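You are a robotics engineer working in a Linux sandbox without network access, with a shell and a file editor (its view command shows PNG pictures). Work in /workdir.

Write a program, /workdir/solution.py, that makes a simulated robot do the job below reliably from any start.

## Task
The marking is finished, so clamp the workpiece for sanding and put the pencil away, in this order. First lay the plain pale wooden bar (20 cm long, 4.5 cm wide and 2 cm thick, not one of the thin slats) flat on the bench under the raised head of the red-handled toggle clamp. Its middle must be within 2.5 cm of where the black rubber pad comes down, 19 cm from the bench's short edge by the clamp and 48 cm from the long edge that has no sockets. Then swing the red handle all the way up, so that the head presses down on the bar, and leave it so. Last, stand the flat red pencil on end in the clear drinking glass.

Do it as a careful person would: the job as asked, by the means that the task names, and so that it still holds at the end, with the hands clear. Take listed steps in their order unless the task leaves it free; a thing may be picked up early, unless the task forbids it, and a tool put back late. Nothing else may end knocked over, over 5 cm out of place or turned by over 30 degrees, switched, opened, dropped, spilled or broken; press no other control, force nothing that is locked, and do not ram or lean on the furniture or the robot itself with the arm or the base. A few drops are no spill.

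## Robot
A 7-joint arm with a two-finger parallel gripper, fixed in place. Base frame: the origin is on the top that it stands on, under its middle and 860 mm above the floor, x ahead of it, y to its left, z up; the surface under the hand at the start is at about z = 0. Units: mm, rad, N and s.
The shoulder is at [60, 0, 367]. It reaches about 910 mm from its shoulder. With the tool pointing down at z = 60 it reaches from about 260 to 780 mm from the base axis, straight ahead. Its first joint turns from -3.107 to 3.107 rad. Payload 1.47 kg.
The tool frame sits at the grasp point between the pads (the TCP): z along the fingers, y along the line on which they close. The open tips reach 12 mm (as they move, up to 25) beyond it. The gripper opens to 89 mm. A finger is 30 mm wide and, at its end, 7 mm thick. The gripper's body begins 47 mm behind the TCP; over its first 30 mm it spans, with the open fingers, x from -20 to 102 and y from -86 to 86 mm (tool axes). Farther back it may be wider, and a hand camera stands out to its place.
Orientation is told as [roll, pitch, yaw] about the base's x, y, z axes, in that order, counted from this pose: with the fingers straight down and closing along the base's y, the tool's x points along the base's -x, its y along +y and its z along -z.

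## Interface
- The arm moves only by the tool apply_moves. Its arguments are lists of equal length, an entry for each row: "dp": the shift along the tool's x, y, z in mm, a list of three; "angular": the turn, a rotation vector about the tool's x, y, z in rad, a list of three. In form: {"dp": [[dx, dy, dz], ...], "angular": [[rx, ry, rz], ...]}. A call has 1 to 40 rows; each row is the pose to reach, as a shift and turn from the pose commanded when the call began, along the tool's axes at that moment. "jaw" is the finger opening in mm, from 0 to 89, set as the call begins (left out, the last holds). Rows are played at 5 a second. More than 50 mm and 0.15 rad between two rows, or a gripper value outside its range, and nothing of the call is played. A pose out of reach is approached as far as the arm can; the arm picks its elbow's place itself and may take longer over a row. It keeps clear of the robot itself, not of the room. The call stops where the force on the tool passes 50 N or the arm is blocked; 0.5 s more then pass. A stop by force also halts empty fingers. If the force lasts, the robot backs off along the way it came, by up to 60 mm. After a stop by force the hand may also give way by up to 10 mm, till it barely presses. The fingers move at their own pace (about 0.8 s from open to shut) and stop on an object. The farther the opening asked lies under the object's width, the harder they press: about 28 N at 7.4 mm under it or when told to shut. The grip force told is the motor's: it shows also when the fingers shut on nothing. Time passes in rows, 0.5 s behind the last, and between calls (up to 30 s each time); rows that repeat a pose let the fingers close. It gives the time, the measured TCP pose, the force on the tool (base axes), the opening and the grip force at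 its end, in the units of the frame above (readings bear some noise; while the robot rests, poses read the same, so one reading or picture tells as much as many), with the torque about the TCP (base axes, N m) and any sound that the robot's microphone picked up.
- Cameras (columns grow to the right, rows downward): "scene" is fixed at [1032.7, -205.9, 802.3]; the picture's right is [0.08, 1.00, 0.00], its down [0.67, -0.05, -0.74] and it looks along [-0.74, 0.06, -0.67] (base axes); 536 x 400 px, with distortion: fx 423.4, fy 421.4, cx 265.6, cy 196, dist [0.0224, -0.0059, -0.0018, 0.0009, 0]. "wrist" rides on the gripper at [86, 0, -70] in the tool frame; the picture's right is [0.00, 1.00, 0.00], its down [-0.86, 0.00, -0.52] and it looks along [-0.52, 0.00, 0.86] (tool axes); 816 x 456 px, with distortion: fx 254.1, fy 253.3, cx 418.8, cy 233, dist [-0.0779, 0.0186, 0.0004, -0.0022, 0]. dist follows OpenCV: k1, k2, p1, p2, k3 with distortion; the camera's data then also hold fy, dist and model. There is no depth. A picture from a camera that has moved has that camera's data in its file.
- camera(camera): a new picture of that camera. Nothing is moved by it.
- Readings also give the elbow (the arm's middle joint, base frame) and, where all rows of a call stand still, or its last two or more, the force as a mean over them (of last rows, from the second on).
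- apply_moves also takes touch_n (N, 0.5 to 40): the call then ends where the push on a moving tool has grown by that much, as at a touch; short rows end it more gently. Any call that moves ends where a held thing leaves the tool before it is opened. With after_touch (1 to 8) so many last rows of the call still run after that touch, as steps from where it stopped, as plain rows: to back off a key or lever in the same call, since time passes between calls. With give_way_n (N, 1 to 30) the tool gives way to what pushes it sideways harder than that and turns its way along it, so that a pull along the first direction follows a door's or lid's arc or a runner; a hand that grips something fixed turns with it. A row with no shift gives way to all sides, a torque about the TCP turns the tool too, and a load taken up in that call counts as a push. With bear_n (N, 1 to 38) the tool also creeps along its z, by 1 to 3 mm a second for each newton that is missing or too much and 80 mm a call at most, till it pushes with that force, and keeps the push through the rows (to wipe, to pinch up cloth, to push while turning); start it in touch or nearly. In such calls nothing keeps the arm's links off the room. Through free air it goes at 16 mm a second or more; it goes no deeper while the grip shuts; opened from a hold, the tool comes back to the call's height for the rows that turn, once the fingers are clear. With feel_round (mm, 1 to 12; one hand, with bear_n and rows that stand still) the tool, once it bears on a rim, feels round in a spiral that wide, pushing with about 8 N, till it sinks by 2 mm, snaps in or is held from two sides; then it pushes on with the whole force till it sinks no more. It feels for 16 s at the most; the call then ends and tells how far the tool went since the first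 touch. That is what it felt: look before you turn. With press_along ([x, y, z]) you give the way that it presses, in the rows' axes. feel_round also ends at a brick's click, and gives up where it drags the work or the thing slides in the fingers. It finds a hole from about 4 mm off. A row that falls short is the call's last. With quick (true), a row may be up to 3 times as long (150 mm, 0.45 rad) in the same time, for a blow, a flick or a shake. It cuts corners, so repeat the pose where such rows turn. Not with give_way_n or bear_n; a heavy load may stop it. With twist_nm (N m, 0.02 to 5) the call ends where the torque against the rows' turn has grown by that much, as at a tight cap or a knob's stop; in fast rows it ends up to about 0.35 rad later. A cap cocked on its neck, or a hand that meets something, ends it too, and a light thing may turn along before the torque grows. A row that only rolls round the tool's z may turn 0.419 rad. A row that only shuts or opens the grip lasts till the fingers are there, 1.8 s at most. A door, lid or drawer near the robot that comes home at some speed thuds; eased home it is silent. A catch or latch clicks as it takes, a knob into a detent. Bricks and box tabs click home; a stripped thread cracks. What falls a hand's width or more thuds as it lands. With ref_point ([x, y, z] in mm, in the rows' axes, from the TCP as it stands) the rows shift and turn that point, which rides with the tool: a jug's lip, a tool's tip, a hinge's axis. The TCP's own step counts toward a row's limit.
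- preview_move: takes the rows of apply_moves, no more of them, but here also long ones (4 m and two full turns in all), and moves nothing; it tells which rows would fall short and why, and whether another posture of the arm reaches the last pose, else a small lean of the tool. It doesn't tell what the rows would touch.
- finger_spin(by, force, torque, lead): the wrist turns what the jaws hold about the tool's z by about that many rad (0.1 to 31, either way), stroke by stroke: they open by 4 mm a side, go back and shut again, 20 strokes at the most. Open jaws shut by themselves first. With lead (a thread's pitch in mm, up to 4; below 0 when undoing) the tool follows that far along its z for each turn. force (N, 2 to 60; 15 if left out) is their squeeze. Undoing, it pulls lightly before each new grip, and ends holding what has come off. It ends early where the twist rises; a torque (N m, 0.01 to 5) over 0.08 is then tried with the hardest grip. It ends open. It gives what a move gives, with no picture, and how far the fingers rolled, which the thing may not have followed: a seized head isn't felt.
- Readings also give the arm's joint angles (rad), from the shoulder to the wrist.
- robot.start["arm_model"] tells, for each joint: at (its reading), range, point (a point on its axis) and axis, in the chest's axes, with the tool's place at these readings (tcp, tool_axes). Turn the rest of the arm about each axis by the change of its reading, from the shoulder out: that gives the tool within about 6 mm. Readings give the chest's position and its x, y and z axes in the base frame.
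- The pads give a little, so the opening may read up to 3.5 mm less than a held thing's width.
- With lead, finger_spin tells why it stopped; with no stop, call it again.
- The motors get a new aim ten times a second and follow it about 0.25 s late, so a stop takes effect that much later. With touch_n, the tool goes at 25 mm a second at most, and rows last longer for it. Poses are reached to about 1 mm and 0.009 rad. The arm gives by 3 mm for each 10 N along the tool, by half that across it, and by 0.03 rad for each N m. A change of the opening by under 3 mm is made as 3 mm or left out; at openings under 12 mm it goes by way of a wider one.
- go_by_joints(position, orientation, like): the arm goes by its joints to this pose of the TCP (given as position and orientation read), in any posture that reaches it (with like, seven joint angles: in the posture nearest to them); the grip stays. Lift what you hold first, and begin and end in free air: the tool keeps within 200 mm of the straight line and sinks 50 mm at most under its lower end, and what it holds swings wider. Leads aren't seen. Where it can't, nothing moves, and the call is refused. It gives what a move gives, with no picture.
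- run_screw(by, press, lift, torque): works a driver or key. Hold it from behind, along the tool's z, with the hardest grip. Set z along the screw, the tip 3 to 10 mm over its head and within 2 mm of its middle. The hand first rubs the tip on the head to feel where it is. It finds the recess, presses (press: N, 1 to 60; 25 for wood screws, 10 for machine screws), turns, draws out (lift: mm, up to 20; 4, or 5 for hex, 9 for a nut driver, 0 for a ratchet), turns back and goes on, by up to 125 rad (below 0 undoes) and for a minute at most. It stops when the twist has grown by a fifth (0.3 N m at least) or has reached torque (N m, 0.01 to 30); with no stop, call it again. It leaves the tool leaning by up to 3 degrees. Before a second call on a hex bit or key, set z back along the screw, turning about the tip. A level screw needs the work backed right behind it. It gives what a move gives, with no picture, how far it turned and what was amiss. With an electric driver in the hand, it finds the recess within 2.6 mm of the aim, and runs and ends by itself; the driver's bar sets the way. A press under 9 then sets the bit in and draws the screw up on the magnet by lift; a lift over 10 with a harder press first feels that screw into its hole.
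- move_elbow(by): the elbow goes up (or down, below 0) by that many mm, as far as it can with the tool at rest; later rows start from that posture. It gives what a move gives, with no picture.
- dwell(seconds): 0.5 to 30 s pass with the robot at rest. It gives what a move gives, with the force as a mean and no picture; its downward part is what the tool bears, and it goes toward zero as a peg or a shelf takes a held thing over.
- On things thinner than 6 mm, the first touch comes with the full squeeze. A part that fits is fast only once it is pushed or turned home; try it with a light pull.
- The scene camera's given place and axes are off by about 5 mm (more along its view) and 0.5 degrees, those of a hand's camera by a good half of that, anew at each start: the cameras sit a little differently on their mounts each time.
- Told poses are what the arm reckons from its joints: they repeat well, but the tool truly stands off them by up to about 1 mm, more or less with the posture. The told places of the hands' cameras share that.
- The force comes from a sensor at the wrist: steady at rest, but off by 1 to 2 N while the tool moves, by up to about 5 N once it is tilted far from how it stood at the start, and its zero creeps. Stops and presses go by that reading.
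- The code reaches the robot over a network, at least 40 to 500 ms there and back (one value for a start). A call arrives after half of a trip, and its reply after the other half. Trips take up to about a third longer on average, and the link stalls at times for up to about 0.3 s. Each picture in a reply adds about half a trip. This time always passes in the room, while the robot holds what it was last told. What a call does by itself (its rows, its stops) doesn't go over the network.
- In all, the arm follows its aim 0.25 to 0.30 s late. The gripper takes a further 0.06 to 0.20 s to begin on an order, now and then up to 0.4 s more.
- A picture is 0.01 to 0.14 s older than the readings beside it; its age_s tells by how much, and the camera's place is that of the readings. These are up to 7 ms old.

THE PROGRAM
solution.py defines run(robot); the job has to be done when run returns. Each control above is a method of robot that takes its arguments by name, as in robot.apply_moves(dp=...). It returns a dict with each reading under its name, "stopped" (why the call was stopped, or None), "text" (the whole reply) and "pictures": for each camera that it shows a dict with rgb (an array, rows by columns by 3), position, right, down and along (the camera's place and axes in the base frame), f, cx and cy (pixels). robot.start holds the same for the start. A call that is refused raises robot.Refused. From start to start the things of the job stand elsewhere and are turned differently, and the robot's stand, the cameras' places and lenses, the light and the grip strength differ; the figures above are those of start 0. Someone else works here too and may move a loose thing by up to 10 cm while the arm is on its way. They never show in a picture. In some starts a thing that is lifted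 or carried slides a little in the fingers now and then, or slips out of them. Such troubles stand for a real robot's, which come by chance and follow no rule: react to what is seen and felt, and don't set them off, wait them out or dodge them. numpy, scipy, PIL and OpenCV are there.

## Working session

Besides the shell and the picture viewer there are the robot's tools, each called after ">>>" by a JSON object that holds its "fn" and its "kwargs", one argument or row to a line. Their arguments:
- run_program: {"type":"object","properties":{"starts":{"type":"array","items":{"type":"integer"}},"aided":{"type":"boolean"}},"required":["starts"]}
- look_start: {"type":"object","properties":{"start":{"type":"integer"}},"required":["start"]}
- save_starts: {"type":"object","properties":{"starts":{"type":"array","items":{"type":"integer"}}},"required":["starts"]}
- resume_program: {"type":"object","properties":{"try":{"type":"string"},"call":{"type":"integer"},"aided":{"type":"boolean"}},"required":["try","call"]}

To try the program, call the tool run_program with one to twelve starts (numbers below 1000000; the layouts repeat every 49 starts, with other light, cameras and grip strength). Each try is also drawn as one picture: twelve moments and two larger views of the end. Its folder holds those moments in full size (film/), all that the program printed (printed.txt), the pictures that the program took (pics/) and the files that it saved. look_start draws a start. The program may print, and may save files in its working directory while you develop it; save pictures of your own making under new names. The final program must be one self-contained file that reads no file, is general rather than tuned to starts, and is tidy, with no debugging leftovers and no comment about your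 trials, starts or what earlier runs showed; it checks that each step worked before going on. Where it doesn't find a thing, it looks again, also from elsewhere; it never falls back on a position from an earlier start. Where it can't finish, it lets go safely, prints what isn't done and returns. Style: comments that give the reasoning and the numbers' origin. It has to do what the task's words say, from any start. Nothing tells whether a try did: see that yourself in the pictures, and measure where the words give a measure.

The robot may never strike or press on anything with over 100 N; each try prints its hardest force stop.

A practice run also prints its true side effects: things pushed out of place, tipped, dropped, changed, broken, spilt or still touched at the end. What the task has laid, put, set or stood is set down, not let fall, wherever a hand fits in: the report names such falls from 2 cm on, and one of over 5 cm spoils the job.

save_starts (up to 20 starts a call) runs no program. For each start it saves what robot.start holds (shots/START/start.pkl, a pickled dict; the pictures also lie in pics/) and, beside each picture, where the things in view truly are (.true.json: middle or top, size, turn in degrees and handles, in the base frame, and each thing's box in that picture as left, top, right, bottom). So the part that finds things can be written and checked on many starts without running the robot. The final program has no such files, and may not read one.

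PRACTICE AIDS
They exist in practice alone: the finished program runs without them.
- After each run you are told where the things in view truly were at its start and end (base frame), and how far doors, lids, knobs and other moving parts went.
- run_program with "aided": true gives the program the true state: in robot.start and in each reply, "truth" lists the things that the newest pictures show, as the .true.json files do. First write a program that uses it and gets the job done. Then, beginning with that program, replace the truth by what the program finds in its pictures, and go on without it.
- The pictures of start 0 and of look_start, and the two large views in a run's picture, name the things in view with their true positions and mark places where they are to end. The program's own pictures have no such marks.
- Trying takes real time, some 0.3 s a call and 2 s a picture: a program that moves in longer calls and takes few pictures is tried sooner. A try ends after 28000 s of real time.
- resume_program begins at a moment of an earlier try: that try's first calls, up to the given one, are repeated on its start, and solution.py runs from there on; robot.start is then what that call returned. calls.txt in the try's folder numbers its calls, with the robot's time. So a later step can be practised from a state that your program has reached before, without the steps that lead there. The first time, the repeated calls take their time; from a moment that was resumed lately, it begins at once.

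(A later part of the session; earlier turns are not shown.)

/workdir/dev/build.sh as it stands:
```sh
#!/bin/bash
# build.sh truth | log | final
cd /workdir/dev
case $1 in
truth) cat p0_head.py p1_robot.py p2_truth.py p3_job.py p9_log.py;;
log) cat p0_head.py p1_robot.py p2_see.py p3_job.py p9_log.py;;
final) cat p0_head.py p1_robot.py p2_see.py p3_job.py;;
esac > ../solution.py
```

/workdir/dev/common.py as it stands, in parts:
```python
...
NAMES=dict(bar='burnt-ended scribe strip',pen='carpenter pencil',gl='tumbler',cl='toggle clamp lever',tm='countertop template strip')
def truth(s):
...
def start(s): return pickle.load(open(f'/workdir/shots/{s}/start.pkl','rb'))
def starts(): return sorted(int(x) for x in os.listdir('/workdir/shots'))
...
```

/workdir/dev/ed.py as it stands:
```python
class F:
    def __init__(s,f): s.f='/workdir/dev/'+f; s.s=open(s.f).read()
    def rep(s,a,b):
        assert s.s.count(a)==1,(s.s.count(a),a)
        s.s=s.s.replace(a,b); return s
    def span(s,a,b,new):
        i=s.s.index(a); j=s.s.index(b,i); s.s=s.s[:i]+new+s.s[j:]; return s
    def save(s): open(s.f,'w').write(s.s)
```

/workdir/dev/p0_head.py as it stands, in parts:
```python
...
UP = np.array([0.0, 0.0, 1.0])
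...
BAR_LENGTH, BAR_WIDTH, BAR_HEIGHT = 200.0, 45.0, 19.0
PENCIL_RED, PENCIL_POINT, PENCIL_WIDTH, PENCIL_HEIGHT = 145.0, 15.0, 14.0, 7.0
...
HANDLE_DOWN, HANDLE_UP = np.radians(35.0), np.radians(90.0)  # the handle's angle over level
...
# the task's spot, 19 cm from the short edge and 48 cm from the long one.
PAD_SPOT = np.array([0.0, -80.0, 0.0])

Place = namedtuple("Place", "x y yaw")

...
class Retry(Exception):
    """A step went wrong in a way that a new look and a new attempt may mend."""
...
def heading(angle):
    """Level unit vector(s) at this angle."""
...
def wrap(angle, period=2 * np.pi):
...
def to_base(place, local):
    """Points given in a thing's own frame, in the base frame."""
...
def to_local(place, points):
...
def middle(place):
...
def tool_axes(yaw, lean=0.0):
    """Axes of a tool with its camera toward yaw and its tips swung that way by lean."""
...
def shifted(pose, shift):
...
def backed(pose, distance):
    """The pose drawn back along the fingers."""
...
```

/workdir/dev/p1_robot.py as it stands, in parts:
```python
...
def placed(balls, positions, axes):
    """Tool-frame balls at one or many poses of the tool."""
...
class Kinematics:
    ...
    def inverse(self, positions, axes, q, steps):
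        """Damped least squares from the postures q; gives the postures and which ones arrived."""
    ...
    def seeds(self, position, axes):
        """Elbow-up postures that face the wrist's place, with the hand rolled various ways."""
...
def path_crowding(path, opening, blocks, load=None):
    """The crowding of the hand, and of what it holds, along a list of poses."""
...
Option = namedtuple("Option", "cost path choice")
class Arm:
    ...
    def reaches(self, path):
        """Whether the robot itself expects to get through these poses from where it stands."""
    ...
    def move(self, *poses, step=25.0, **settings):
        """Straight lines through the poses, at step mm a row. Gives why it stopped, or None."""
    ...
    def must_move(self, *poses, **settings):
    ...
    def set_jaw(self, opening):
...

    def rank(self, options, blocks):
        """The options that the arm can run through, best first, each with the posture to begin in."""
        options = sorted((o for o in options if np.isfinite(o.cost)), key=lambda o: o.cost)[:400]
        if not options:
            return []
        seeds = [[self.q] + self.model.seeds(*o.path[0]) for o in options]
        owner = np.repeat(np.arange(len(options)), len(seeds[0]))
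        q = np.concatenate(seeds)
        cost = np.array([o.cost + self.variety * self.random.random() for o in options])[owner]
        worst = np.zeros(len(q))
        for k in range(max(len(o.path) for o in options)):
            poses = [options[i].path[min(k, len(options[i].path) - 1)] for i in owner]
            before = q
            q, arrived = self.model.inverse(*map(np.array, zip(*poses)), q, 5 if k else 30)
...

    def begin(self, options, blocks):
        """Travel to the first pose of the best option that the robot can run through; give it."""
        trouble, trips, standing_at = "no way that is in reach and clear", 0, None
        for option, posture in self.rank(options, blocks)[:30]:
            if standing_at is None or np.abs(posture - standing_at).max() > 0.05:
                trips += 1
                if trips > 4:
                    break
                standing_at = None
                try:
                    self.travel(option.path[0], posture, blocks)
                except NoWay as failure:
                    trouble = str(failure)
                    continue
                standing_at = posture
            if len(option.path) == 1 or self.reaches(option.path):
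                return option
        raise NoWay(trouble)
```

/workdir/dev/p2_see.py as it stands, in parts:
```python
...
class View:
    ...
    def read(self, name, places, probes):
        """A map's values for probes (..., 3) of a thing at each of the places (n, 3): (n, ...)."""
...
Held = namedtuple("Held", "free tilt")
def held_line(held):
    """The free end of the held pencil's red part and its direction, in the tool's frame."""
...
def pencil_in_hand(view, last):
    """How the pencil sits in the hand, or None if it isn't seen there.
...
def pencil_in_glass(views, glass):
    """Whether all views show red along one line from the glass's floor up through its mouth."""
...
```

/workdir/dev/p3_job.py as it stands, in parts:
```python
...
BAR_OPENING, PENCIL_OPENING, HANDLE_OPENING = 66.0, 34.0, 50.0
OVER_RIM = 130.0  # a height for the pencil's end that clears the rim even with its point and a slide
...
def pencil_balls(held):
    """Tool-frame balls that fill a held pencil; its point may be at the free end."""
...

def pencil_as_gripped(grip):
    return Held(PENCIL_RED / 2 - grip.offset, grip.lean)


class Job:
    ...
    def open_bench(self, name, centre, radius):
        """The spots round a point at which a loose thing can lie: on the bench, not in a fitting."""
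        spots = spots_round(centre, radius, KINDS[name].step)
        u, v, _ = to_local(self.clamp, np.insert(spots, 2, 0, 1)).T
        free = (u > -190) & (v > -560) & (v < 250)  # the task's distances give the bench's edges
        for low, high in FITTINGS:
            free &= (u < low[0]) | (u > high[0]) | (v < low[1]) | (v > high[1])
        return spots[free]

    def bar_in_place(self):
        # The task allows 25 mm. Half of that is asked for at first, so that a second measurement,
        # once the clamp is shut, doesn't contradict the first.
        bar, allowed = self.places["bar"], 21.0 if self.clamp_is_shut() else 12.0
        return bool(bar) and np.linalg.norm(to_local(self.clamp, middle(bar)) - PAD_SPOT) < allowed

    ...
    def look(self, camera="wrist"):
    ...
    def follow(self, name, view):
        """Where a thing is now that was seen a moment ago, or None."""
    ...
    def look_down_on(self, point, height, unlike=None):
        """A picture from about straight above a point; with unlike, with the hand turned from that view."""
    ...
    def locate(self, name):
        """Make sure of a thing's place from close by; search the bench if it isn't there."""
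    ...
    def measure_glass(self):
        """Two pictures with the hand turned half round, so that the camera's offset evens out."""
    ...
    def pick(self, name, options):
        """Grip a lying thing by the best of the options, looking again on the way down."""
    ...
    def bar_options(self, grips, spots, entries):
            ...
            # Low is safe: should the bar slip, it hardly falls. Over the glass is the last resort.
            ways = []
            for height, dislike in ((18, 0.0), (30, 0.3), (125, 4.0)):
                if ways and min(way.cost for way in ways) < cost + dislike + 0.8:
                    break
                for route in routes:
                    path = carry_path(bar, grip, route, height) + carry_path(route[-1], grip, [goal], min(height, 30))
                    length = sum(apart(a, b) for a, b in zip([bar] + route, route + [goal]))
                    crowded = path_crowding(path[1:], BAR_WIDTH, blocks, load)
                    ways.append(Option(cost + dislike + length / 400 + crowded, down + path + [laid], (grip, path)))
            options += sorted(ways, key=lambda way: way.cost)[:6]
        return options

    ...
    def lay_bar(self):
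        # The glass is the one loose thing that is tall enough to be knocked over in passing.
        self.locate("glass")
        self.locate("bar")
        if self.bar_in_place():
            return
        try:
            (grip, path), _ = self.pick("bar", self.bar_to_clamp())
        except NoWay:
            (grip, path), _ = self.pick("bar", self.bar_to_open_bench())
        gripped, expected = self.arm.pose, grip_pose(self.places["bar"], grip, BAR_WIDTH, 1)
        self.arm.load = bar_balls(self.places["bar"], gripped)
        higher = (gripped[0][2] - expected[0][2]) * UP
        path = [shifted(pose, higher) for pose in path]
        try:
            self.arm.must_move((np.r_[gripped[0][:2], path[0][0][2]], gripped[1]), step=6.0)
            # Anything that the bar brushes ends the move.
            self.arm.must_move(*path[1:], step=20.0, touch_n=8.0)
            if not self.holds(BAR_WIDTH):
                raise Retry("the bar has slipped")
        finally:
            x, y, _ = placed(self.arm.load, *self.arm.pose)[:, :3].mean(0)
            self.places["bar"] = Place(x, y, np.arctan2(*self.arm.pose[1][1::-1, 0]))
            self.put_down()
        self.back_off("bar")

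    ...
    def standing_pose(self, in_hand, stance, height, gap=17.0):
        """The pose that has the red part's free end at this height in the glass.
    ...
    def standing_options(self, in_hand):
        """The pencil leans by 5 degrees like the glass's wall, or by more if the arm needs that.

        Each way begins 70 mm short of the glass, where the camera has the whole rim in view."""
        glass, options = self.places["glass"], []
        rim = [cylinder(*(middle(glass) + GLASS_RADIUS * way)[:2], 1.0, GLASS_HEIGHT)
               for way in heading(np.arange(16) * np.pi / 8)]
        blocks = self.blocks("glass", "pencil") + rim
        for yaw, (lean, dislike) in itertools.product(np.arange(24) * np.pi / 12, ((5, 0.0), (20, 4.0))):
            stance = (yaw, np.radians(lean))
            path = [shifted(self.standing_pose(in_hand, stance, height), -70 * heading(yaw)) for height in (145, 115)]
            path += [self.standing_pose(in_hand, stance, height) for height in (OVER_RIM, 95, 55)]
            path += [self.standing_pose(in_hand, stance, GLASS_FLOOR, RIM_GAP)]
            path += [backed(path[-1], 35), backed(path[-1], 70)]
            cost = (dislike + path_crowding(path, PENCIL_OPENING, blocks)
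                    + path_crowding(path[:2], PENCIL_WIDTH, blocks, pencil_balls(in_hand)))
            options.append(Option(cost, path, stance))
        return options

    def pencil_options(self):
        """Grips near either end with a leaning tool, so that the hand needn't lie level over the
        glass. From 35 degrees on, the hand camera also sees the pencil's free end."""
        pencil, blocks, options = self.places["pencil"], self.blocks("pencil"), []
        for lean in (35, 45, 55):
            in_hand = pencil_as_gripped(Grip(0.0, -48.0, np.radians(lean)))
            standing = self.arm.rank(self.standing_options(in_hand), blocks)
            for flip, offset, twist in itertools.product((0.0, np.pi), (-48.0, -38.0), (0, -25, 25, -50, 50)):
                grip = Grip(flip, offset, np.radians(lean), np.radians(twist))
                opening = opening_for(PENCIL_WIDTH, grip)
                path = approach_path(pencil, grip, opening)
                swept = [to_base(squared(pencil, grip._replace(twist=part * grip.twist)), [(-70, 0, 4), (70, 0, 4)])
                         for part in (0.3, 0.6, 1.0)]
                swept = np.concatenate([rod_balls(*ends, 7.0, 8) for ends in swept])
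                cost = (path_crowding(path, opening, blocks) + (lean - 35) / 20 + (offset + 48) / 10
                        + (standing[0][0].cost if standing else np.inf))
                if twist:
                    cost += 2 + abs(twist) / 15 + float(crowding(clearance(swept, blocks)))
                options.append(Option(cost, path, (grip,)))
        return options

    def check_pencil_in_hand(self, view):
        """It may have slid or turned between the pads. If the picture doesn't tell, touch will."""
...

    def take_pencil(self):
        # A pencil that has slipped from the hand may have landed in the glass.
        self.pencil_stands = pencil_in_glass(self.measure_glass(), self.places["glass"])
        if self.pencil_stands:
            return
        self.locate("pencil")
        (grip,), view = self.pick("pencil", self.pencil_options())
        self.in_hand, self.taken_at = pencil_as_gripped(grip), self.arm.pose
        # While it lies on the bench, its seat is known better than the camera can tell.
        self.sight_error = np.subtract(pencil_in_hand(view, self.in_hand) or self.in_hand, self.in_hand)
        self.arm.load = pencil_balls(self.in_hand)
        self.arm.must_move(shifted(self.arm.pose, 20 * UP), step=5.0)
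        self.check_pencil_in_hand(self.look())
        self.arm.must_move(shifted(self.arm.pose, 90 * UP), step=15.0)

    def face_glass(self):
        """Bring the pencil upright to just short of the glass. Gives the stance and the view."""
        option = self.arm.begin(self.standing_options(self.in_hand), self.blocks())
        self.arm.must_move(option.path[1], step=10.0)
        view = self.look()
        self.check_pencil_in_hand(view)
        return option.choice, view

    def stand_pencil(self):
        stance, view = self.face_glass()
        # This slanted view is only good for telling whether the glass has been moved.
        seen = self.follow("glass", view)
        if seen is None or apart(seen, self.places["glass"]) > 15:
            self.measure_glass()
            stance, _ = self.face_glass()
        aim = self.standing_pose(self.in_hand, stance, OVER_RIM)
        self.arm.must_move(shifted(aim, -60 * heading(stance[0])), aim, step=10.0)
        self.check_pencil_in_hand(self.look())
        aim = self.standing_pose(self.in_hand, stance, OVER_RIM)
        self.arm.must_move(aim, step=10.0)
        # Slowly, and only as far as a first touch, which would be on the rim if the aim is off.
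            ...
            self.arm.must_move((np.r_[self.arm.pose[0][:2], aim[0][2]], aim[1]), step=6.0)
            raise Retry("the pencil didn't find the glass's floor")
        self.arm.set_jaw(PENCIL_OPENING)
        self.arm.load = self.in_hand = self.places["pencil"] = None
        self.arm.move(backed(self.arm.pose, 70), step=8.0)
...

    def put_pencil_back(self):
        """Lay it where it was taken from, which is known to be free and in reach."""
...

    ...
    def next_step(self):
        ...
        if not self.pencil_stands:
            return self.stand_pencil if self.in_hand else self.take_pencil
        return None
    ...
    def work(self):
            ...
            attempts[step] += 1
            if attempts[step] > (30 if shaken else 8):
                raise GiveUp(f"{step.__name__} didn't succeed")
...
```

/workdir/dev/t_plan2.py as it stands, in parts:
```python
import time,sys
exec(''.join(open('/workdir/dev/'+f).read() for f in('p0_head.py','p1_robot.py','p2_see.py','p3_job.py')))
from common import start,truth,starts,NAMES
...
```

View /workdir/dev/a.png

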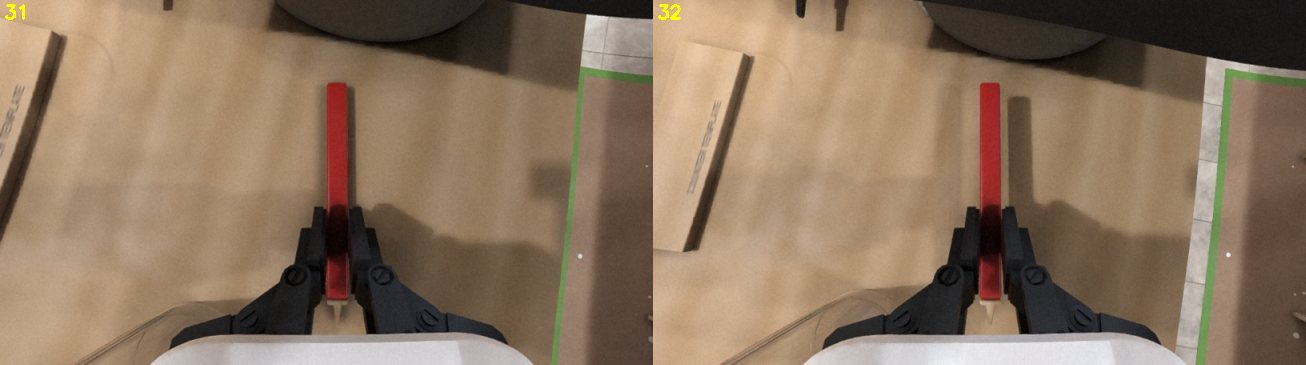

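```bash
cd /workdir/dev; python3 - <<'E'
from ed import F
f=F('p1_robot.py')
f.rep('''    def rank(self, options, blocks):
        """The options that the arm can run through, best first, each with the posture to begin in."""''','''    def rank(self, options, blocks, stay=False):
        """The options that the arm can run through, best first, each with the posture to begin in.

        With stay, only the posture that the arm has now is considered."""''').rep("[self.q] + self.model.seeds(*o.path[0])","[self.q] + ([] if stay else self.model.seeds(*o.path[0]))")
f.rep('''    def begin(self, options, blocks):''','''    def best_from_here(self, options, blocks):
        """The best option that the robot can run through just as it stands, or None."""
        ranked = self.rank(options, blocks, stay=True)[:25]
        return next((option for option, _ in ranked if self.reaches(option.path)), None)

    def begin(self, options, blocks):''').save()
f=F('p0_head.py')
f.rep('''PAD_SPOT = np.array([0.0, -80.0, 0.0])
''','''PAD_SPOT = np.array([0.0, -80.0, 0.0])
SHORT_EDGE, LONG_EDGE = PAD_SPOT[0] - 190.0, PAD_SPOT[1] - 480.0  # their u and v
''').save()
f=F('p3_job.py')
f.rep('''        free = (u > -190) & (v > -560) & (v < 250)  # the task's distances give the bench's edges
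''','''        free = (u > SHORT_EDGE) & (v > LONG_EDGE) & (v < 250)  # the back board begins at 250
''')
f.rep('''    def bar_in_place(self):''','''    def fall_risk(self, middles):
        """A cost for carrying a thing's middle along these points.

        What slips may bounce about as far as it falls, and beyond the bench's edge it is lost."""
        u, v, height = to_local(self.clamp, middles).T
        inside = np.minimum(u - SHORT_EDGE, v - LONG_EDGE)
        return float((0.5 * np.clip(1 - inside / (40 + height), 0, 3) + height / 800).sum())

    def bar_in_place(self):''')
f.rep('''                    crowded = path_crowding(path[1:], BAR_WIDTH, blocks, load)
                    ways.append(Option(cost + dislike + length / 400 + crowded, down + path + [laid], (grip, path)))
''','''                    risk = path_crowding(path[1:], BAR_WIDTH, blocks, load) + self.fall_risk(load_middles(path, load))
                    ways.append(Option(cost + dislike + length / 500 + risk, down + path + [laid], (grip, path)))
''')
f.rep('''def pencil_as_gripped(grip):
    return Held(PENCIL_RED / 2 - grip.offset, grip.lean)
''','''def load_middles(path, load):
    return placed(load, *map(np.array, zip(*path)))[..., :3].mean(-2)


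def pencil_as_gripped(grip):
    return Held(PENCIL_RED / 2 - grip.offset, grip.lean)


def pencil_path(held, stations):
    """Poses that carry the pencil through stations: its middle's x and y, its free end's height,
    and that end's yaw and dip."""
    states = [np.array(stations[0], float)]
    for station in stations[1:]:
        change = station - states[-1]
        count = int(max(np.hypot(*change[:2]) / 35, np.abs(change[3:]).max() / 0.25)) + 1
        states += list(np.linspace(states[-1], station, count + 1)[1:])
    end, direction = held_line(held)
    path = []
    for x, y, height, yaw, dip in states:
        axes = tool_axes(yaw, held.tilt - dip)
        centre = np.array([x, y, height + PENCIL_RED / 2 * np.sin(dip)])
        path.append((centre - axes @ (end - PENCIL_RED / 2 * direction), axes))
    return path
''')
f.rep('''            x, y, _ = placed(self.arm.load, *self.arm.pose)[:, :3].mean(0)
            self.places["bar"]''','''            (x, y, _), = load_middles([self.arm.pose], self.arm.load)
            self.places["bar"]''')
f.rep('''            x, y, _ = placed(self.arm.load, *self.arm.pose)[:, :3].mean(0)
            self.places["pencil"]''','''            (x, y, _), = load_middles([self.arm.pose], self.arm.load)
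            self.places["pencil"]''')
f.rep("Each way begins 70 mm short of the glass","Each way begins 80 mm short of the glass")
f.rep("-70 * heading(yaw)) for height in (145, 115)]","80 * heading(yaw)) for height in (145, 115)]")
f.rep('''            cost = (dislike + path_crowding(path, PENCIL_OPENING, blocks)
                    + path_crowding(path[:2], PENCIL_WIDTH, blocks, pencil_balls(in_hand)))
''','''            cost = (dislike + path_crowding(path, PENCIL_OPENING, blocks) + path_crowding(path[:2], PENCIL_WIDTH, blocks, load)
                    + self.fall_risk(load_middles(path[:2], load)))
''')
f.rep('''        glass, options = self.places["glass"], []
''','''        glass, load, options = self.places["glass"], pencil_balls(in_hand), []
''')
f.rep('''    def pencil_options(self):''','''    def low_routes(self):
        """Ways into the glass for the gripped pencil, such that it never has far to fall before:
        flat and just over the bench to some spot, where it is turned upright, and so to the glass."""
        (here,), load = load_middles([self.arm.pose], self.arm.load), self.arm.load
        yaw = np.arctan2(*self.arm.pose[1][1::-1, 0])
        glass, blocks, options = middle(self.places["glass"]), self.blocks(), []
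        spots = [here, *(here + 90 * heading(np.arange(4) * np.pi / 2)), *(glass + 170 * heading(np.arange(8) * np.pi / 4))]
        for way_in, _ in self.arm.rank(self.standing_options(self.in_hand), self.blocks("glass"))[:14]:
            (beside,), dip = load_middles(way_in.path[1:2], load), np.pi / 2 - way_in.choice[1]
            short_way = wrap(way_in.choice[0] - yaw)
            turns = [short_way] + [short_way - np.sign(short_way) * 2 * np.pi] * int(abs(short_way) > 1.8)
            for spot, change, (flat, upright) in itertools.product(spots, turns, ((0, 0.4), (0.6, 1))):
                carry = pencil_path(self.in_hand, [(*here[:2], 25, yaw, 0), (*spot[:2], 25, yaw + flat * change, 0),
                                                   (*spot[:2], 30, yaw + upright * change, dip),
                                                   (*beside[:2], 30, yaw + change, dip)])
                cost = way_in.cost + path_crowding(carry[1:], PENCIL_WIDTH, blocks, load) + self.fall_risk(load_middles(carry, load))
                options.append(Option(cost, carry + way_in.path[1:], (way_in.choice, carry + way_in.path[1:2])))
        return options

    def pencil_options(self):''')
f.span('    def take_pencil(self):','        # This slanted view','''    def take_pencil(self):
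        self.locate("pencil")
        (grip,), view = self.pick("pencil", self.pencil_options())
        self.in_hand, self.taken_at = pencil_as_gripped(grip), self.arm.pose
        # While it lies on the bench, its seat is known better than the camera can tell.
        self.sight_error = np.subtract(pencil_in_hand(view, self.in_hand) or self.in_hand, self.in_hand)
        self.arm.load = pencil_balls(self.in_hand)

    def carry_pencil(self):
        """Lift it and bring it upright to just short of the glass, low if the arm can. Gives the stance."""
        route = self.arm.best_from_here(self.low_routes(), self.blocks())
        self.arm.must_move(shifted(self.arm.pose, 20 * UP), step=5.0)
        if route is None:
            self.arm.must_move(shifted(self.arm.pose, 60 * UP), step=15.0)
            return self.travel_to_glass()
        stance, path = route.choice
        self.arm.must_move(*path, step=20.0)
        return stance

    def travel_to_glass(self):
        way_in = self.arm.begin(self.standing_options(self.in_hand), self.blocks())
        self.arm.must_move(way_in.path[1], step=10.0)
        return way_in.choice

    def stand_pencil(self):
        # A pencil that has slipped from the hand may have landed in the glass.
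        self.pencil_stands = pencil_in_glass(self.measure_glass(), self.places["glass"])
        if self.pencil_stands:
            return
        self.take_pencil()
        stance = self.carry_pencil()
        view = self.look()
        self.check_pencil_in_hand(view)
''')
f.rep('''            stance, _ = self.face_glass()
        aim = self.standing_pose(self.in_hand, stance, OVER_RIM)
        self.arm.must_move(shifted(aim, -60 * heading(stance[0])), aim, step=10.0)
''','''            stance = self.travel_to_glass()
        self.lower_pencil(stance)
        self.arm.set_jaw(PENCIL_OPENING)
        self.arm.load = self.in_hand = self.places["pencil"] = None
        self.pencil_stands = True
        self.arm.move(backed(self.arm.pose, 70), step=8.0)
        views = self.look(), self.look_down_on(middle(self.places["glass"]), 400)
        self.places["glass"] = self.follow("glass", views[1]) or self.places["glass"]
        self.pencil_stands = pencil_in_glass(views, self.places["glass"])

    def lower_pencil(self, stance):
        """From just short of the glass, over its rim and down till the pencil stands on its floor."""
        aim = self.standing_pose(self.in_hand, stance, OVER_RIM)
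        self.arm.must_move(shifted(aim, 70 * heading(stance[0])), aim, step=10.0)
''')
f.span('''            raise Retry("the pencil didn't find''','    def put_pencil_back','''            raise Retry("the pencil didn't find the glass's floor")

''')
f.rep("            return self.stand_pencil if self.in_hand else self.take_pencil","            return self.stand_pencil")
f.rep("(30 if shaken else 8)","(30 if shaken else 9)")
f.save()
E
cat > t_low.py <<'E'
import time,sys
exec(''.join(open('/workdir/dev/'+f).read() for f in('p0_head.py','p1_robot.py','p2_see.py','p3_job.py')))
from common import start,truth,starts,NAMES
NM=dict(bar='bar',pencil='pen',glass='gl')
class R: pass
for s in [int(x) for x in sys.argv[1:]] or starts():
    r=R(); r.start=start(s); T=truth(s); j=Job(r); c=T[NAMES['cl']]; j.clamp=Place(c['pivot'][0],c['pivot'][1],np.arctan2(c['axis'][1],c['axis'][0]))
    for k in j.places: t=T[NAMES[NM[k]]]; j.places[k]=Place(t['centre'][0],t['centre'][1],np.radians(t['yaw']))
    j.places['bar']=Place(*to_base(j.clamp,PAD_SPOT)[:2],j.clamp.yaw); j.handle=HANDLE_UP
    o,q=j.arm.rank(j.pencil_options(),j.blocks())[0]; g=o.choice[0]
    for p in o.path: q=j.arm.model.inverse(p[0][None],p[1][None],q[None],8)[0][0]
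    j.arm.q=q; j.arm.pose=o.path[-1]; j.in_hand=pencil_as_gripped(g); j.arm.load=pencil_balls(j.in_hand)
    t=time.time(); L=j.low_routes(); t1=time.time()-t; rk=j.arm.rank(L,j.blocks(),stay=True)
    if rk:
        b=rk[0][0]; M=to_local(j.clamp,load_middles(b.choice[1],j.arm.load)); ins=np.minimum(M[:,0]+190,M[:,1]+560)
        print(s,len(L),len(rk),'cost',round(b.cost,1),'poses',len(M),'flat',(M[:,2]<26).sum(),'inside: start',ins[0].round(),'min upright',ins[M[:,2]>50].min().round(),'t',round(t1,1),round(time.time()-t,1),flush=True)
    else: print(s,len(L),'NONE',flush=True)
E
export OMP_NUM_THREADS=1; python3 t_low.py $(seq 0 17) > /tmp/p1 2>&1 & python3 t_low.py $(seq 18 35) > /tmp/p2 2>&1; wait; cat /tmp/p1 /tmp/p2
```

```text
0 494 114 cost 2.1 poses 14 flat 4 inside: start 263.0 min upright 195.0 t 1.7 2.0
1 572 53 cost 2.6 poses 24 flat 12 inside: start 117.0 min upright 243.0 t 2.0 2.3
2 494 31 cost 2.8 poses 19 flat 4 inside: start 148.0 min upright 148.0 t 1.8 2.0
3 650 86 cost 3.8 poses 24 flat 4 inside: start 88.0 min upright 138.0 t 2.5 2.9
4 572 87 cost 2.3 poses 22 flat 12 inside: start 166.0 min upright 469.0 t 2.2 2.5
5 702 121 cost 2.5 poses 15 flat 2 inside: start 204.0 min upright 205.0 t 2.3 2.7
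6 572 121 cost 2.5 poses 17 flat 6 inside: start 180.0 min upright 185.0 t 2.0 2.4
7 624 63 cost 2.5 poses 18 flat 8 inside: start 298.0 min upright 302.0 t 2.1 2.3
8 624 42 cost 3.5 poses 24 flat 11 inside: start 245.0 min upright 117.0 t 2.3 2.6
9 442 101 cost 3.4 poses 18 flat 4 inside: start 109.0 min upright 116.0 t 1.4 1.6
10 390 54 cost 2.4 poses 18 flat 7 inside: start 176.0 min upright 212.0 t 1.1 1.2
11 546 66 cost 2.7 poses 20 flat 8 inside: start 79.0 min upright 176.0 t 1.4 1.6
12 598 101 cost 2.4 poses 12 flat 2 inside: start 275.0 min upright 198.0 t 1.7 1.9
13 494 136 cost 3.1 poses 16 flat 6 inside: start 75.0 min upright 85.0 t 1.7 2.0
14 468 81 cost 2.1 poses 16 flat 6 inside: start 380.0 min upright 256.0 t 1.6 1.9
15 442 45 cost 2.9 poses 18 flat 7 inside: start 182.0 min upright 120.0 t 1.6 1.8
16 598 25 cost 4.0 poses 21 flat 8 inside: start 124.0 min upright 128.0 t 2.0 2.2
17 598 111 cost 3.2 poses 17 flat 2 inside: start 253.0 min upright 121.0 t 2.0 2.3
18 442 88 cost 2.4 poses 13 flat 3 inside: start 171.0 min upright 173.0 t 1.6 1.9
19 598 127 cost 2.6 poses 14 flat 5 inside: start 99.0 min upright 161.0 t 2.0 2.3
20 546 123 cost 2.1 poses 13 flat 2 inside: start 188.0 min upright 213.0 t 1.8 2.1
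21 390 54 cost 2.3 poses 15 flat 4 inside: start 208.0 min upright 255.0 t 1.4 1.7
22 546 64 cost 2.6 poses 23 flat 13 inside: start 358.0 min upright 236.0 t 2.2 2.5
23 442 19 cost 4.2 poses 17 flat 7 inside: start 340.0 min upright 225.0 t 1.6 1.8
24 442 53 cost 2.7 poses 19 flat 9 inside: start 257.0 min upright 175.0 t 1.6 1.8
25 390 19 cost 3.5 poses 25 flat 4 inside: start 134.0 min upright 201.0 t 1.6 1.8
26 468 36 cost 2.4 poses 20 flat 9 inside: start 79.0 min upright 270.0 t 1.7 2.0
27 468 78 cost 3.0 poses 20 flat 9 inside: start 64.0 min upright 119.0 t 1.8 2.0
28 364 22 cost 2.9 poses 18 flat 4 inside: start 252.0 min upright 290.0 t 1.3 1.4
29 390 28 cost 3.5 poses 24 flat 4 inside: start 132.0 min upright 191.0 t 1.2 1.3
30 520 51 cost 5.0 poses 23 flat 4 inside: start 102.0 min upright 83.0 t 1.4 1.6
31 494 10 cost 3.9 poses 22 flat 10 inside: start 180.0 min upright 140.0 t 1.5 1.6
32 624 112 cost 3.5 poses 20 flat 4 inside: start 78.0 min upright 122.0 t 2.0 2.2
33 416 47 cost 3.3 poses 20 flat 4 inside: start 193.0 min upright 139.0 t 1.5 1.8
34 546 57 cost 2.9 poses 19 flat 7 inside: start 152.0 min upright 133.0 t 1.9 2.2
35 364 13 cost 3.2 poses 22 flat 4 inside: start 168.0 min upright 230.0 t 1.3 1.5
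```

```bash
cd /workdir/dev; ./build.sh log
cat > t_res.py <<'E'
import sys,glob,pickle,os,numpy as np
from common import NAMES
for d in sorted(sum([glob.glob(f'/workdir/runs/{a}*') for a in sys.argv[1:]],[])):
    if not os.path.exists(d+'/end.pkl'): continue
    T=pickle.load(open(d+'/end.pkl','rb')); L=open(d+'/log.txt').read()
    if not T: print(os.path.basename(d),'no truth'); continue
    c=T[NAMES['cl']]; a=np.array(c['axis'][:2]); R=np.array([a,[-a[1],a[0]]]); b=R@(np.array(T[NAMES['bar']]['centre'][:2])-c['pivot'][:2])-(0,-80)
    p=T[NAMES['pen']]
    print(os.path.basename(d),'bar',b.round(),'lever',c['now'],'pen tilt',p.get('tilt'),p.get('foot_top_z'),'remeasure' if 'stand_pencil/travel_to_glass' in L else '','highcarry' if 'carry_pencil/travel_to_glass' in L else '','surveys',L.count('survey/look PIC'),'preview',L.count('PREVIEW'))
E
```

```text
(no output)
```

>>> {"fn": "run_program", "kwargs": {
  "starts": [16,17,20,21,23,26],
  "aided": true
}}

```text
start 16: the program ran to its end; ended at 209 s after 119 calls; force stops 0; side effects: none; picture: runs/015_start16/film.png
truly, at the start (base frame, mm): burnt-ended scribe strip middle [580.0, -159.0, 10.0], turned 180.0 degrees; toggle clamp lever middle [660.0, -403.0, 80.0], turned to -0.0 degrees (shut 0.0, open 55.0); carpenter pencil middle [254.0, 57.0, 4.0], turned 8.0 degrees; tumbler middle [351.0, -68.0, 46.0], turned -68.0 degrees; countertop template strip middle [230.0, -244.0, 3.0], turned 180.0 degrees
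truly, at the end (base frame, mm): burnt-ended scribe strip middle [660.0, -301.0, 9.0], turned -180.0 degrees; fitter's bench top top [-100.0, -260.0, 0.0], turned 180.0 degrees; toggle clamp lever middle [660.0, -363.0, 83.0], turned to 54.0 degrees (shut 0.0, open 55.0); carpenter pencil middle [324.0, -53.0, 84.0], turned 151.0 degrees; tumbler middle [351.0, -68.0, 46.0], turned -68.0 degrees; countertop template strip middle [230.0, -244.0, 3.0], turned 180.0 degrees; screwdriver bit middle [84.0, -170.0, 19.0], turned to 0.0 degrees (shut 0.0, open 360.0)
truly, parts that move: toggle clamp lever turns from 0 (shut) to 55 (open) degrees: -0 at the start, -0 to 54 on the way, 54 at the end; screwdriver bit turns from 0 (shut) to 360 (open) degrees: 0 at the start, 0 to 0 on the way, 0 at the end; glue gun switch slides from 0 (shut) to 12 (open) mm: 0 at the start, 0 to 0 on the way, 0 at the end; hot glue gun trigger turns from 0 (shut) to 18 (open) degrees: -0 at the start, -0 to -0 on the way, -0 at the end; outlet reset button slides from 0 (shut) to 3 (open) mm: -0 at the start, -0 to -0 on the way, -0 at the end; outlet test button slides from 0 (shut) to 3 (open) mm: -0 at the start, -0 to -0 on the way, -0 at the end; glue gun pack release button slides from 0 (shut) to 3 (open) mm: -0 at the start, -0 to -0 on the way, -0 at the end; screwdriver direction switch slides from 0 (shut) to 16 (open) mm: 8 at the start, 8 to 8 on the way, 8 at the end
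lay_bar: stopped in row 2: the held thing left the tool; the commanded pose is now the measured one
The job is done.
cpu 28

start 17: the program ran to its end; ended at 210 s after 96 calls; force stops 0; side effects: none; picture: runs/015_start17/film.png
truly, at the start (base frame, mm): burnt-ended scribe strip middle [513.0, 402.0, 10.0], turned -135.0 degrees; fitter's bench top top [184.0, -255.0, 0.0], turned -135.0 degrees; toggle clamp lever middle [822.0, 182.0, 80.0], turned to -0.0 degrees (shut 0.0, open 55.0); carpenter pencil middle [413.0, 229.0, 4.0], turned -2.0 degrees; tumbler middle [256.0, 334.0, 46.0], turned 163.0 degrees; countertop template strip middle [378.0, 18.0, 3.0], turned -135.0 degrees; screwdriver bit middle [250.0, -61.0, 19.0], turned to 0.0 degrees (shut 0.0, open 360.0); screwdriver direction switch middle [212.0, -117.0, 42.0], slid to 8.0 (shut 0.0, open 16.0)
truly, at the end (base frame, mm): burnt-ended scribe strip middle [745.0, 256.0, 9.0], turned -135.0 degrees; fitter's bench top top [184.0, -255.0, 0.0], turned -135.0 degrees; toggle clamp lever middle [794.0, 211.0, 83.0], turned to 54.1 degrees (shut 0.0, open 55.0); carpenter pencil middle [225.0, 333.0, 84.0], turned -180.0 degrees; tumbler middle [256.0, 334.0, 46.0], turned 163.0 degrees; countertop template strip middle [378.0, 18.0, 3.0], turned -135.0 degrees
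truly, parts that move: toggle clamp lever turns from 0 (shut) to 55 (open) degrees: -0 at the start, -0 to 54.1 on the way, 54.1 at the end; screwdriver bit turns from 0 (shut) to 360 (open) degrees: 0 at the start, 0 to 0 on the way, 0 at the end; screwdriver direction switch slides from 0 (shut) to 16 (open) mm: 8 at the start, 8 to 8 on the way, 8 at the end; glue gun switch slides from 0 (shut) to 12 (open) mm: 0 at the start, 0 to 0 on the way, 0 at the end; hot glue gun trigger turns from 0 (shut) to 18 (open) degrees: -0 at the start, -0 to -0 on the way, -0 at the end; sander pack release button slides from 0 (shut) to 3 (open) mm: -0 at the start, -0 to -0 on the way, -0 at the end; glue gun pack release button slides from 0 (shut) to 3 (open) mm: -0 at the start, -0 to -0 on the way, -0 at the end; outlet reset button slides from 0 (shut) to 3 (open) mm: -0 at the start, -0 to -0 on the way, -0 at the end
The job is done.
cpu 25

start 20: the program ran to its end; ended at 199 s after 119 calls; force stops 0; side effects: none; picture: runs/015_start20/film.png
truly, at the start (base frame, mm): burnt-ended scribe strip middle [246.0, 38.0, 10.0], turned -45.0 degrees; toggle clamp lever middle [313.0, 256.0, 80.0], turned to -0.0 degrees (shut 0.0, open 55.0); carpenter pencil middle [354.0, -356.0, 4.0], turned 25.0 degrees; tumbler middle [490.0, -443.0, 46.0], turned -30.0 degrees; battery charger middle [544.0, 234.0, 24.0], turned -45.0 degrees; short drawer pull middle [387.0, 404.0, 10.0], turned 45.0 degrees; short drawer pull middle [358.0, 433.0, 10.0], turned 45.0 degrees; pull tray middle [353.0, 439.0, 20.0], turned 45.0 degrees; short drawer pull middle [331.0, 462.0, 10.0], turned 45.0 degrees; outlet test button middle [716.0, 142.0,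 68.0], slid to -0.0 (shut 0.0, open 3.0); charger cord middle [646.0, 125.0, 12.0]; outlet reset button middle [736.0, 122.0, 68.0], slid to -0.0 (shut 0.0, open 3.0); charger plug middle [710.0, 116.0, 38.0], turned -45.0 degrees
truly, at the end (base frame, mm): burnt-ended scribe strip middle [240.0, 185.0, 9.0], turned -45.0 degrees; fitter's bench top top [750.0, -382.0, 0.0], turned -45.0 degrees; toggle clamp lever middle [285.0, 228.0, 83.0], turned to 54.1 degrees (shut 0.0, open 55.0); carpenter pencil middle [516.0, -460.0, 84.0], turned -34.0 degrees; tumbler middle [490.0, -443.0, 46.0], turned -30.0 degrees; screwdriver direction switch middle [612.0, -354.0, 42.0], slid to 8.0 (shut 0.0, open 16.0); screwdriver bit middle [556.0, -315.0, 19.0], turned to 0.0 degrees (shut 0.0, open 360.0); push-start screwdriver middle [647.0, -374.0, 19.0], turned 142.0 degrees; left cleat screw middle [706.0, -269.0, 46.0], slid to 0.0 (shut 0.0, open 17.0); screwdriver cell middle [733.0, -430.0, 19.0], turned 147.0 degrees; countertop template strip middle [528.0, -136.0, 3.0], turned -45.0 degrees; middle cleat screw middle [781.0, -350.0, 46.0], slid to 0.0 (shut 0.0, open 17.0); island cleat middle [781.0, -350.0, 19.0], turned -47.0 degrees
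truly, parts that move: toggle clamp lever turns from 0 (shut) to 55 (open) degrees: -0 at the start, -0 to 54.2 on the way, 54.1 at the end; outlet test button slides from 0 (shut) to 3 (open) mm: -0 at the start, -0 to -0 on the way, -0 at the end; outlet reset button slides from 0 (shut) to 3 (open) mm: -0 at the start, -0 to -0 on the way, -0 at the end; glue gun switch slides from 0 (shut) to 12 (open) mm: 0 at the start, 0 to 0 on the way, 0 at the end; hot glue gun trigger turns from 0 (shut) to 18 (open) degrees: -0 at the start, -0 to -0 on the way, -0 at the end; screwdriver bit turns from 0 (shut) to 360 (open) degrees: 0 at the start, 0 to 0 on the way, 0 at the end; screwdriver direction switch slides from 0 (shut) to 16 (open) mm: 8 at the start, 8 to 8 on the way, 8 at the end; left cleat screw slides from 0 (shut) to 17 (open) mm: 0 at the start, 0 to 0 on the way, 0 at the end
lay_bar: the bar isn't where it was
The job is done.
cpu 25

start 21: the program ran to its end; ended at 171 s after 94 calls; force stops 0; side effects: none; picture: runs/015_start21/film.png
truly, at the start (base frame, mm): burnt-ended scribe strip middle [420.0, 54.0, 10.0], turned -135.0 degrees; fitter's bench top top [113.0, -325.0, 0.0], turned -135.0 degrees; toggle clamp lever middle [751.0, 111.0, 80.0], turned to -0.0 degrees (shut 0.0, open 55.0); carpenter pencil middle [487.0, 337.0, 4.0], turned -167.0 degrees; tumbler middle [303.0, 206.0, 46.0], turned -137.0 degrees; glue gun switch middle [449.0, -373.0, 211.0], slid to 0.0 (shut 0.0, open 12.0); hot glue gun trigger middle [401.0, -357.0, 146.0], turned to -0.0 degrees (shut 0.0, open 18.0); hot glue gun middle [427.0, -369.0, 130.0], turned -115.0 degrees; outlet test button middle [637.0, -292.0, 68.0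], slid to -0.0 (shut 0.0, open 3.0); outlet reset button middle [617.0, -311.0, 68.0], slid to -0.0 (shut 0.0, open 3.0); charger cord middle [619.0, -221.0, 12.0]; charger plug middle [611.0, -285.0, 38.0], turned -135.0 degrees; countertop template strip middle [401.0, 111.0, 3.0], turned -135.0 degrees; battery pack middle [424.0, -368.0, 25.0], turned -115.0 degrees; battery charger middle [728.0, -120.0, 24.0], turned -135.0 degrees; screwdriver bit middle [180.0, -132.0, 19.0], turned to 0.0 degrees (shut 0.0, open 360.0)
truly, at the end (base frame, mm): burnt-ended scribe strip middle [683.0, 185.0, 9.0], turned -135.0 degrees; fitter's bench top top [113.0, -325.0, 0.0], turned -135.0 degrees; toggle clamp lever middle [723.0, 140.0, 83.0], turned to 54.0 degrees (shut 0.0, open 55.0); carpenter pencil middle [272.0, 206.0, 84.0], turned -179.0 degrees; tumbler middle [303.0, 206.0, 46.0], turned -137.0 degrees; countertop template strip middle [401.0, 111.0, 3.0], turned -135.0 degrees
truly, parts that move: toggle clamp lever turns from 0 (shut) to 55 (open) degrees: -0 at the start, -0 to 54 on the way, 54 at the end; glue gun switch slides from 0 (shut) to 12 (open) mm: 0 at the start, 0 to 0 on the way, 0 at the end; hot glue gun trigger turns from 0 (shut) to 18 (open) degrees: -0 at the start, -0 to -0 on the way, -0 at the end; outlet test button slides from 0 (shut) to 3 (open) mm: -0 at the start, -0 to -0 on the way, -0 at the end; outlet reset button slides from 0 (shut) to 3 (open) mm: -0 at the start, -0 to -0 on the way, -0 at the end; screwdriver bit turns from 0 (shut) to 360 (open) degrees: 0 at the start, 0 to 0 on the way, 0 at the end; sander pad slides from 0 (shut) to 1 (open) mm: -0 at the start, -0 to -0 on the way, -0 at the end; sander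 pack release button slides from 0 (shut) to 3 (open) mm: -0 at the start, -0 to -0 on the way, -0 at the end
The job is done.
cpu 25

start 23: the program ran to its end; ended at 346 s after 169 calls; force stops 0; side effects: none; picture: runs/015_start23/film.png
truly, at the start (base frame, mm): burnt-ended scribe strip middle [222.0, -114.0, 10.0], turned -45.0 degrees; fitter's bench top top [750.0, -382.0, 0.0], turned -45.0 degrees; toggle clamp lever middle [313.0, 256.0, 80.0], turned to -0.0 degrees (shut 0.0, open 55.0); carpenter pencil middle [281.0, -48.0, 4.0], turned -22.0 degrees; tumbler middle [375.0, -376.0, 46.0], turned 28.0 degrees; countertop template strip middle [387.0, -167.0, 3.0], turned -45.0 degrees; glue gun switch middle [797.0, -45.0, 211.0], slid to 0.0 (shut 0.0, open 12.0); hot glue gun trigger middle [781.0, -94.0, 146.0], turned to -0.0 degrees (shut 0.0, open 18.0); screwdriver bit middle [556.0, -315.0, 19.0], turned to 0.0 degrees (shut 0.0, open 360.0); hot glue gun middle [793.0, -68.0, 130.0], turned -25.0 degrees; screwdriver direction switch middle [612.0, -354.0, 42.0], slid to 8.0 (shut 0.0, open 16.0); left cleat screw middle [706.0, -269.0, 46.0], slid to 0.0 (shut 0.0, open 17.0); charger cord middle [646.0, 125.0, 12.0]; outlet test button middle [716.0, 142.0, 68.0], slid to -0.0 (shut 0.0, open 3.0); outlet reset button middle [736.0, 122.0, 68.0], slid to -0.0 (shut 0.0, open 3.0); charger plug middle [710.0, 116.0, 38.0], turned -45.0 degrees
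truly, at the end (base frame, mm): burnt-ended scribe strip middle [247.0, 180.0, 9.0], turned -45.0 degrees; fitter's bench top top [750.0, -382.0, 0.0], turned -45.0 degrees; toggle clamp lever middle [285.0, 228.0, 83.0], turned to 54.1 degrees (shut 0.0, open 55.0); carpenter pencil middle [390.0, -379.0, 71.0], turned -10.0 degrees; tumbler middle [375.0, -376.0, 46.0], turned 28.0 degrees; countertop template strip middle [387.0, -167.0, 3.0], turned -45.0 degrees; screwdriver bit middle [556.0, -315.0, 19.0], turned to 0.0 degrees (shut 0.0, open 360.0); screwdriver direction switch middle [612.0, -354.0, 42.0], slid to 8.0 (shut 0.0, open 16.0); push-start screwdriver middle [647.0, -374.0, 19.0], turned 142.0 degrees; left cleat screw middle [706.0, -269.0, 46.0], slid to 0.0 (shut 0.0, open 17.0)
truly, parts that move: toggle clamp lever turns from 0 (shut) to 55 (open) degrees: -0 at the start, -0 to 54.2 on the way, 54.1 at the end; glue gun switch slides from 0 (shut) to 12 (open) mm: 0 at the start, 0 to 0 on the way, 0 at the end; hot glue gun trigger turns from 0 (shut) to 18 (open) degrees: -0 at the start, -0 to -0 on the way, -0 at the end; screwdriver bit turns from 0 (shut) to 360 (open) degrees: 0 at the start, 0 to 0 on the way, 0 at the end; screwdriver direction switch slides from 0 (shut) to 16 (open) mm: 8 at the start, 8 to 8 on the way, 8 at the end; left cleat screw slides from 0 (shut) to 17 (open) mm: 0 at the start, 0 to 0 on the way, 0 at the end; outlet test button slides from 0 (shut) to 3 (open) mm: -0 at the start, -0 to -0 on the way, -0 at the end; outlet reset button slides from 0 (shut) to 3 (open) mm: -0 at the start, -0 to -0 on the way, -0 at the end
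lay_bar: the bar isn't where it was
The job is done.
cpu 34

start 26: the program ran to its end; ended at 194 s after 103 calls; force stops 0; side effects: none; picture: runs/015_start26/film.png
truly, at the start (base frame, mm): burnt-ended scribe strip middle [293.0, -93.0, 10.0], turned -45.0 degrees; fitter's bench top top [750.0, -382.0, 0.0], turned -45.0 degrees; toggle clamp lever middle [313.0, 256.0, 80.0], turned to -0.0 degrees (shut 0.0, open 55.0); carpenter pencil middle [187.0, -343.0, 4.0], turned -106.0 degrees; tumbler middle [555.0, -428.0, 46.0], turned -117.0 degrees; screwdriver bit middle [556.0, -315.0, 19.0], turned to 0.0 degrees (shut 0.0, open 360.0); countertop template strip middle [507.0, -158.0, 3.0], turned -45.0 degrees; screwdriver direction switch middle [612.0, -354.0, 42.0], slid to 8.0 (shut 0.0, open 16.0)
truly, at the end (base frame, mm): burnt-ended scribe strip middle [242.0, 184.0, 9.0], turned -45.0 degrees; fitter's bench top top [750.0, -382.0, 0.0], turned -45.0 degrees; toggle clamp lever middle [285.0, 228.0, 83.0], turned to 54.1 degrees (shut 0.0, open 55.0); carpenter pencil middle [570.0, -455.0, 84.0], turned -60.0 degrees; tumbler middle [555.0, -428.0, 46.0], turned -117.0 degrees; screwdriver direction switch middle [612.0, -354.0, 42.0], slid to 8.0 (shut 0.0, open 16.0); screwdriver bit middle [556.0, -315.0, 19.0], turned to 0.0 degrees (shut 0.0, open 360.0); push-start screwdriver middle [647.0, -375.0, 19.0], turned 142.0 degrees; left cleat screw middle [706.0, -270.0, 46.0], slid to 0.0 (shut 0.0, open 17.0); screwdriver cell middle [732.0, -430.0, 19.0], turned 147.0 degrees; countertop template strip middle [507.0, -158.0, 3.0], turned -45.0 degrees; middle cleat screw middle [781.0, -350.0,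 46.0], slid to 0.0 (shut 0.0, open 17.0); island cleat middle [781.0, -350.0, 19.0], turned -47.0 degrees; spare sanding plate middle [781.0, -541.0, 2.0], turned -38.0 degrees; hot glue gun trigger middle [781.0, -94.0, 146.0], turned to -0.0 degrees (shut 0.0, open 18.0)
truly, parts that move: toggle clamp lever turns from 0 (shut) to 55 (open) degrees: -0 at the start, -0 to 54.2 on the way, 54.1 at the end; screwdriver bit turns from 0 (shut) to 360 (open) degrees: 0 at the start, 0 to 0 on the way, 0 at the end; screwdriver direction switch slides from 0 (shut) to 16 (open) mm: 8 at the start, 8 to 8 on the way, 8 at the end; left cleat screw slides from 0 (shut) to 17 (open) mm: 0 at the start, 0 to 0 on the way, 0 at the end; hot glue gun trigger turns from 0 (shut) to 18 (open) degrees: -0 at the start, -0 to -0 on the way, -0 at the end; glue gun switch slides from 0 (shut) to 12 (open) mm: 0 at the start, 0 to 0 on the way, 0 at the end; outlet test button slides from 0 (shut) to 3 (open) mm: -0 at the start, -0 to -0 on the way, -0 at the end; outlet reset button slides from 0 (shut) to 3 (open) mm: -0 at the start, -0 to -0 on the way, -0 at the end
The job is done.
cpu 23
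```

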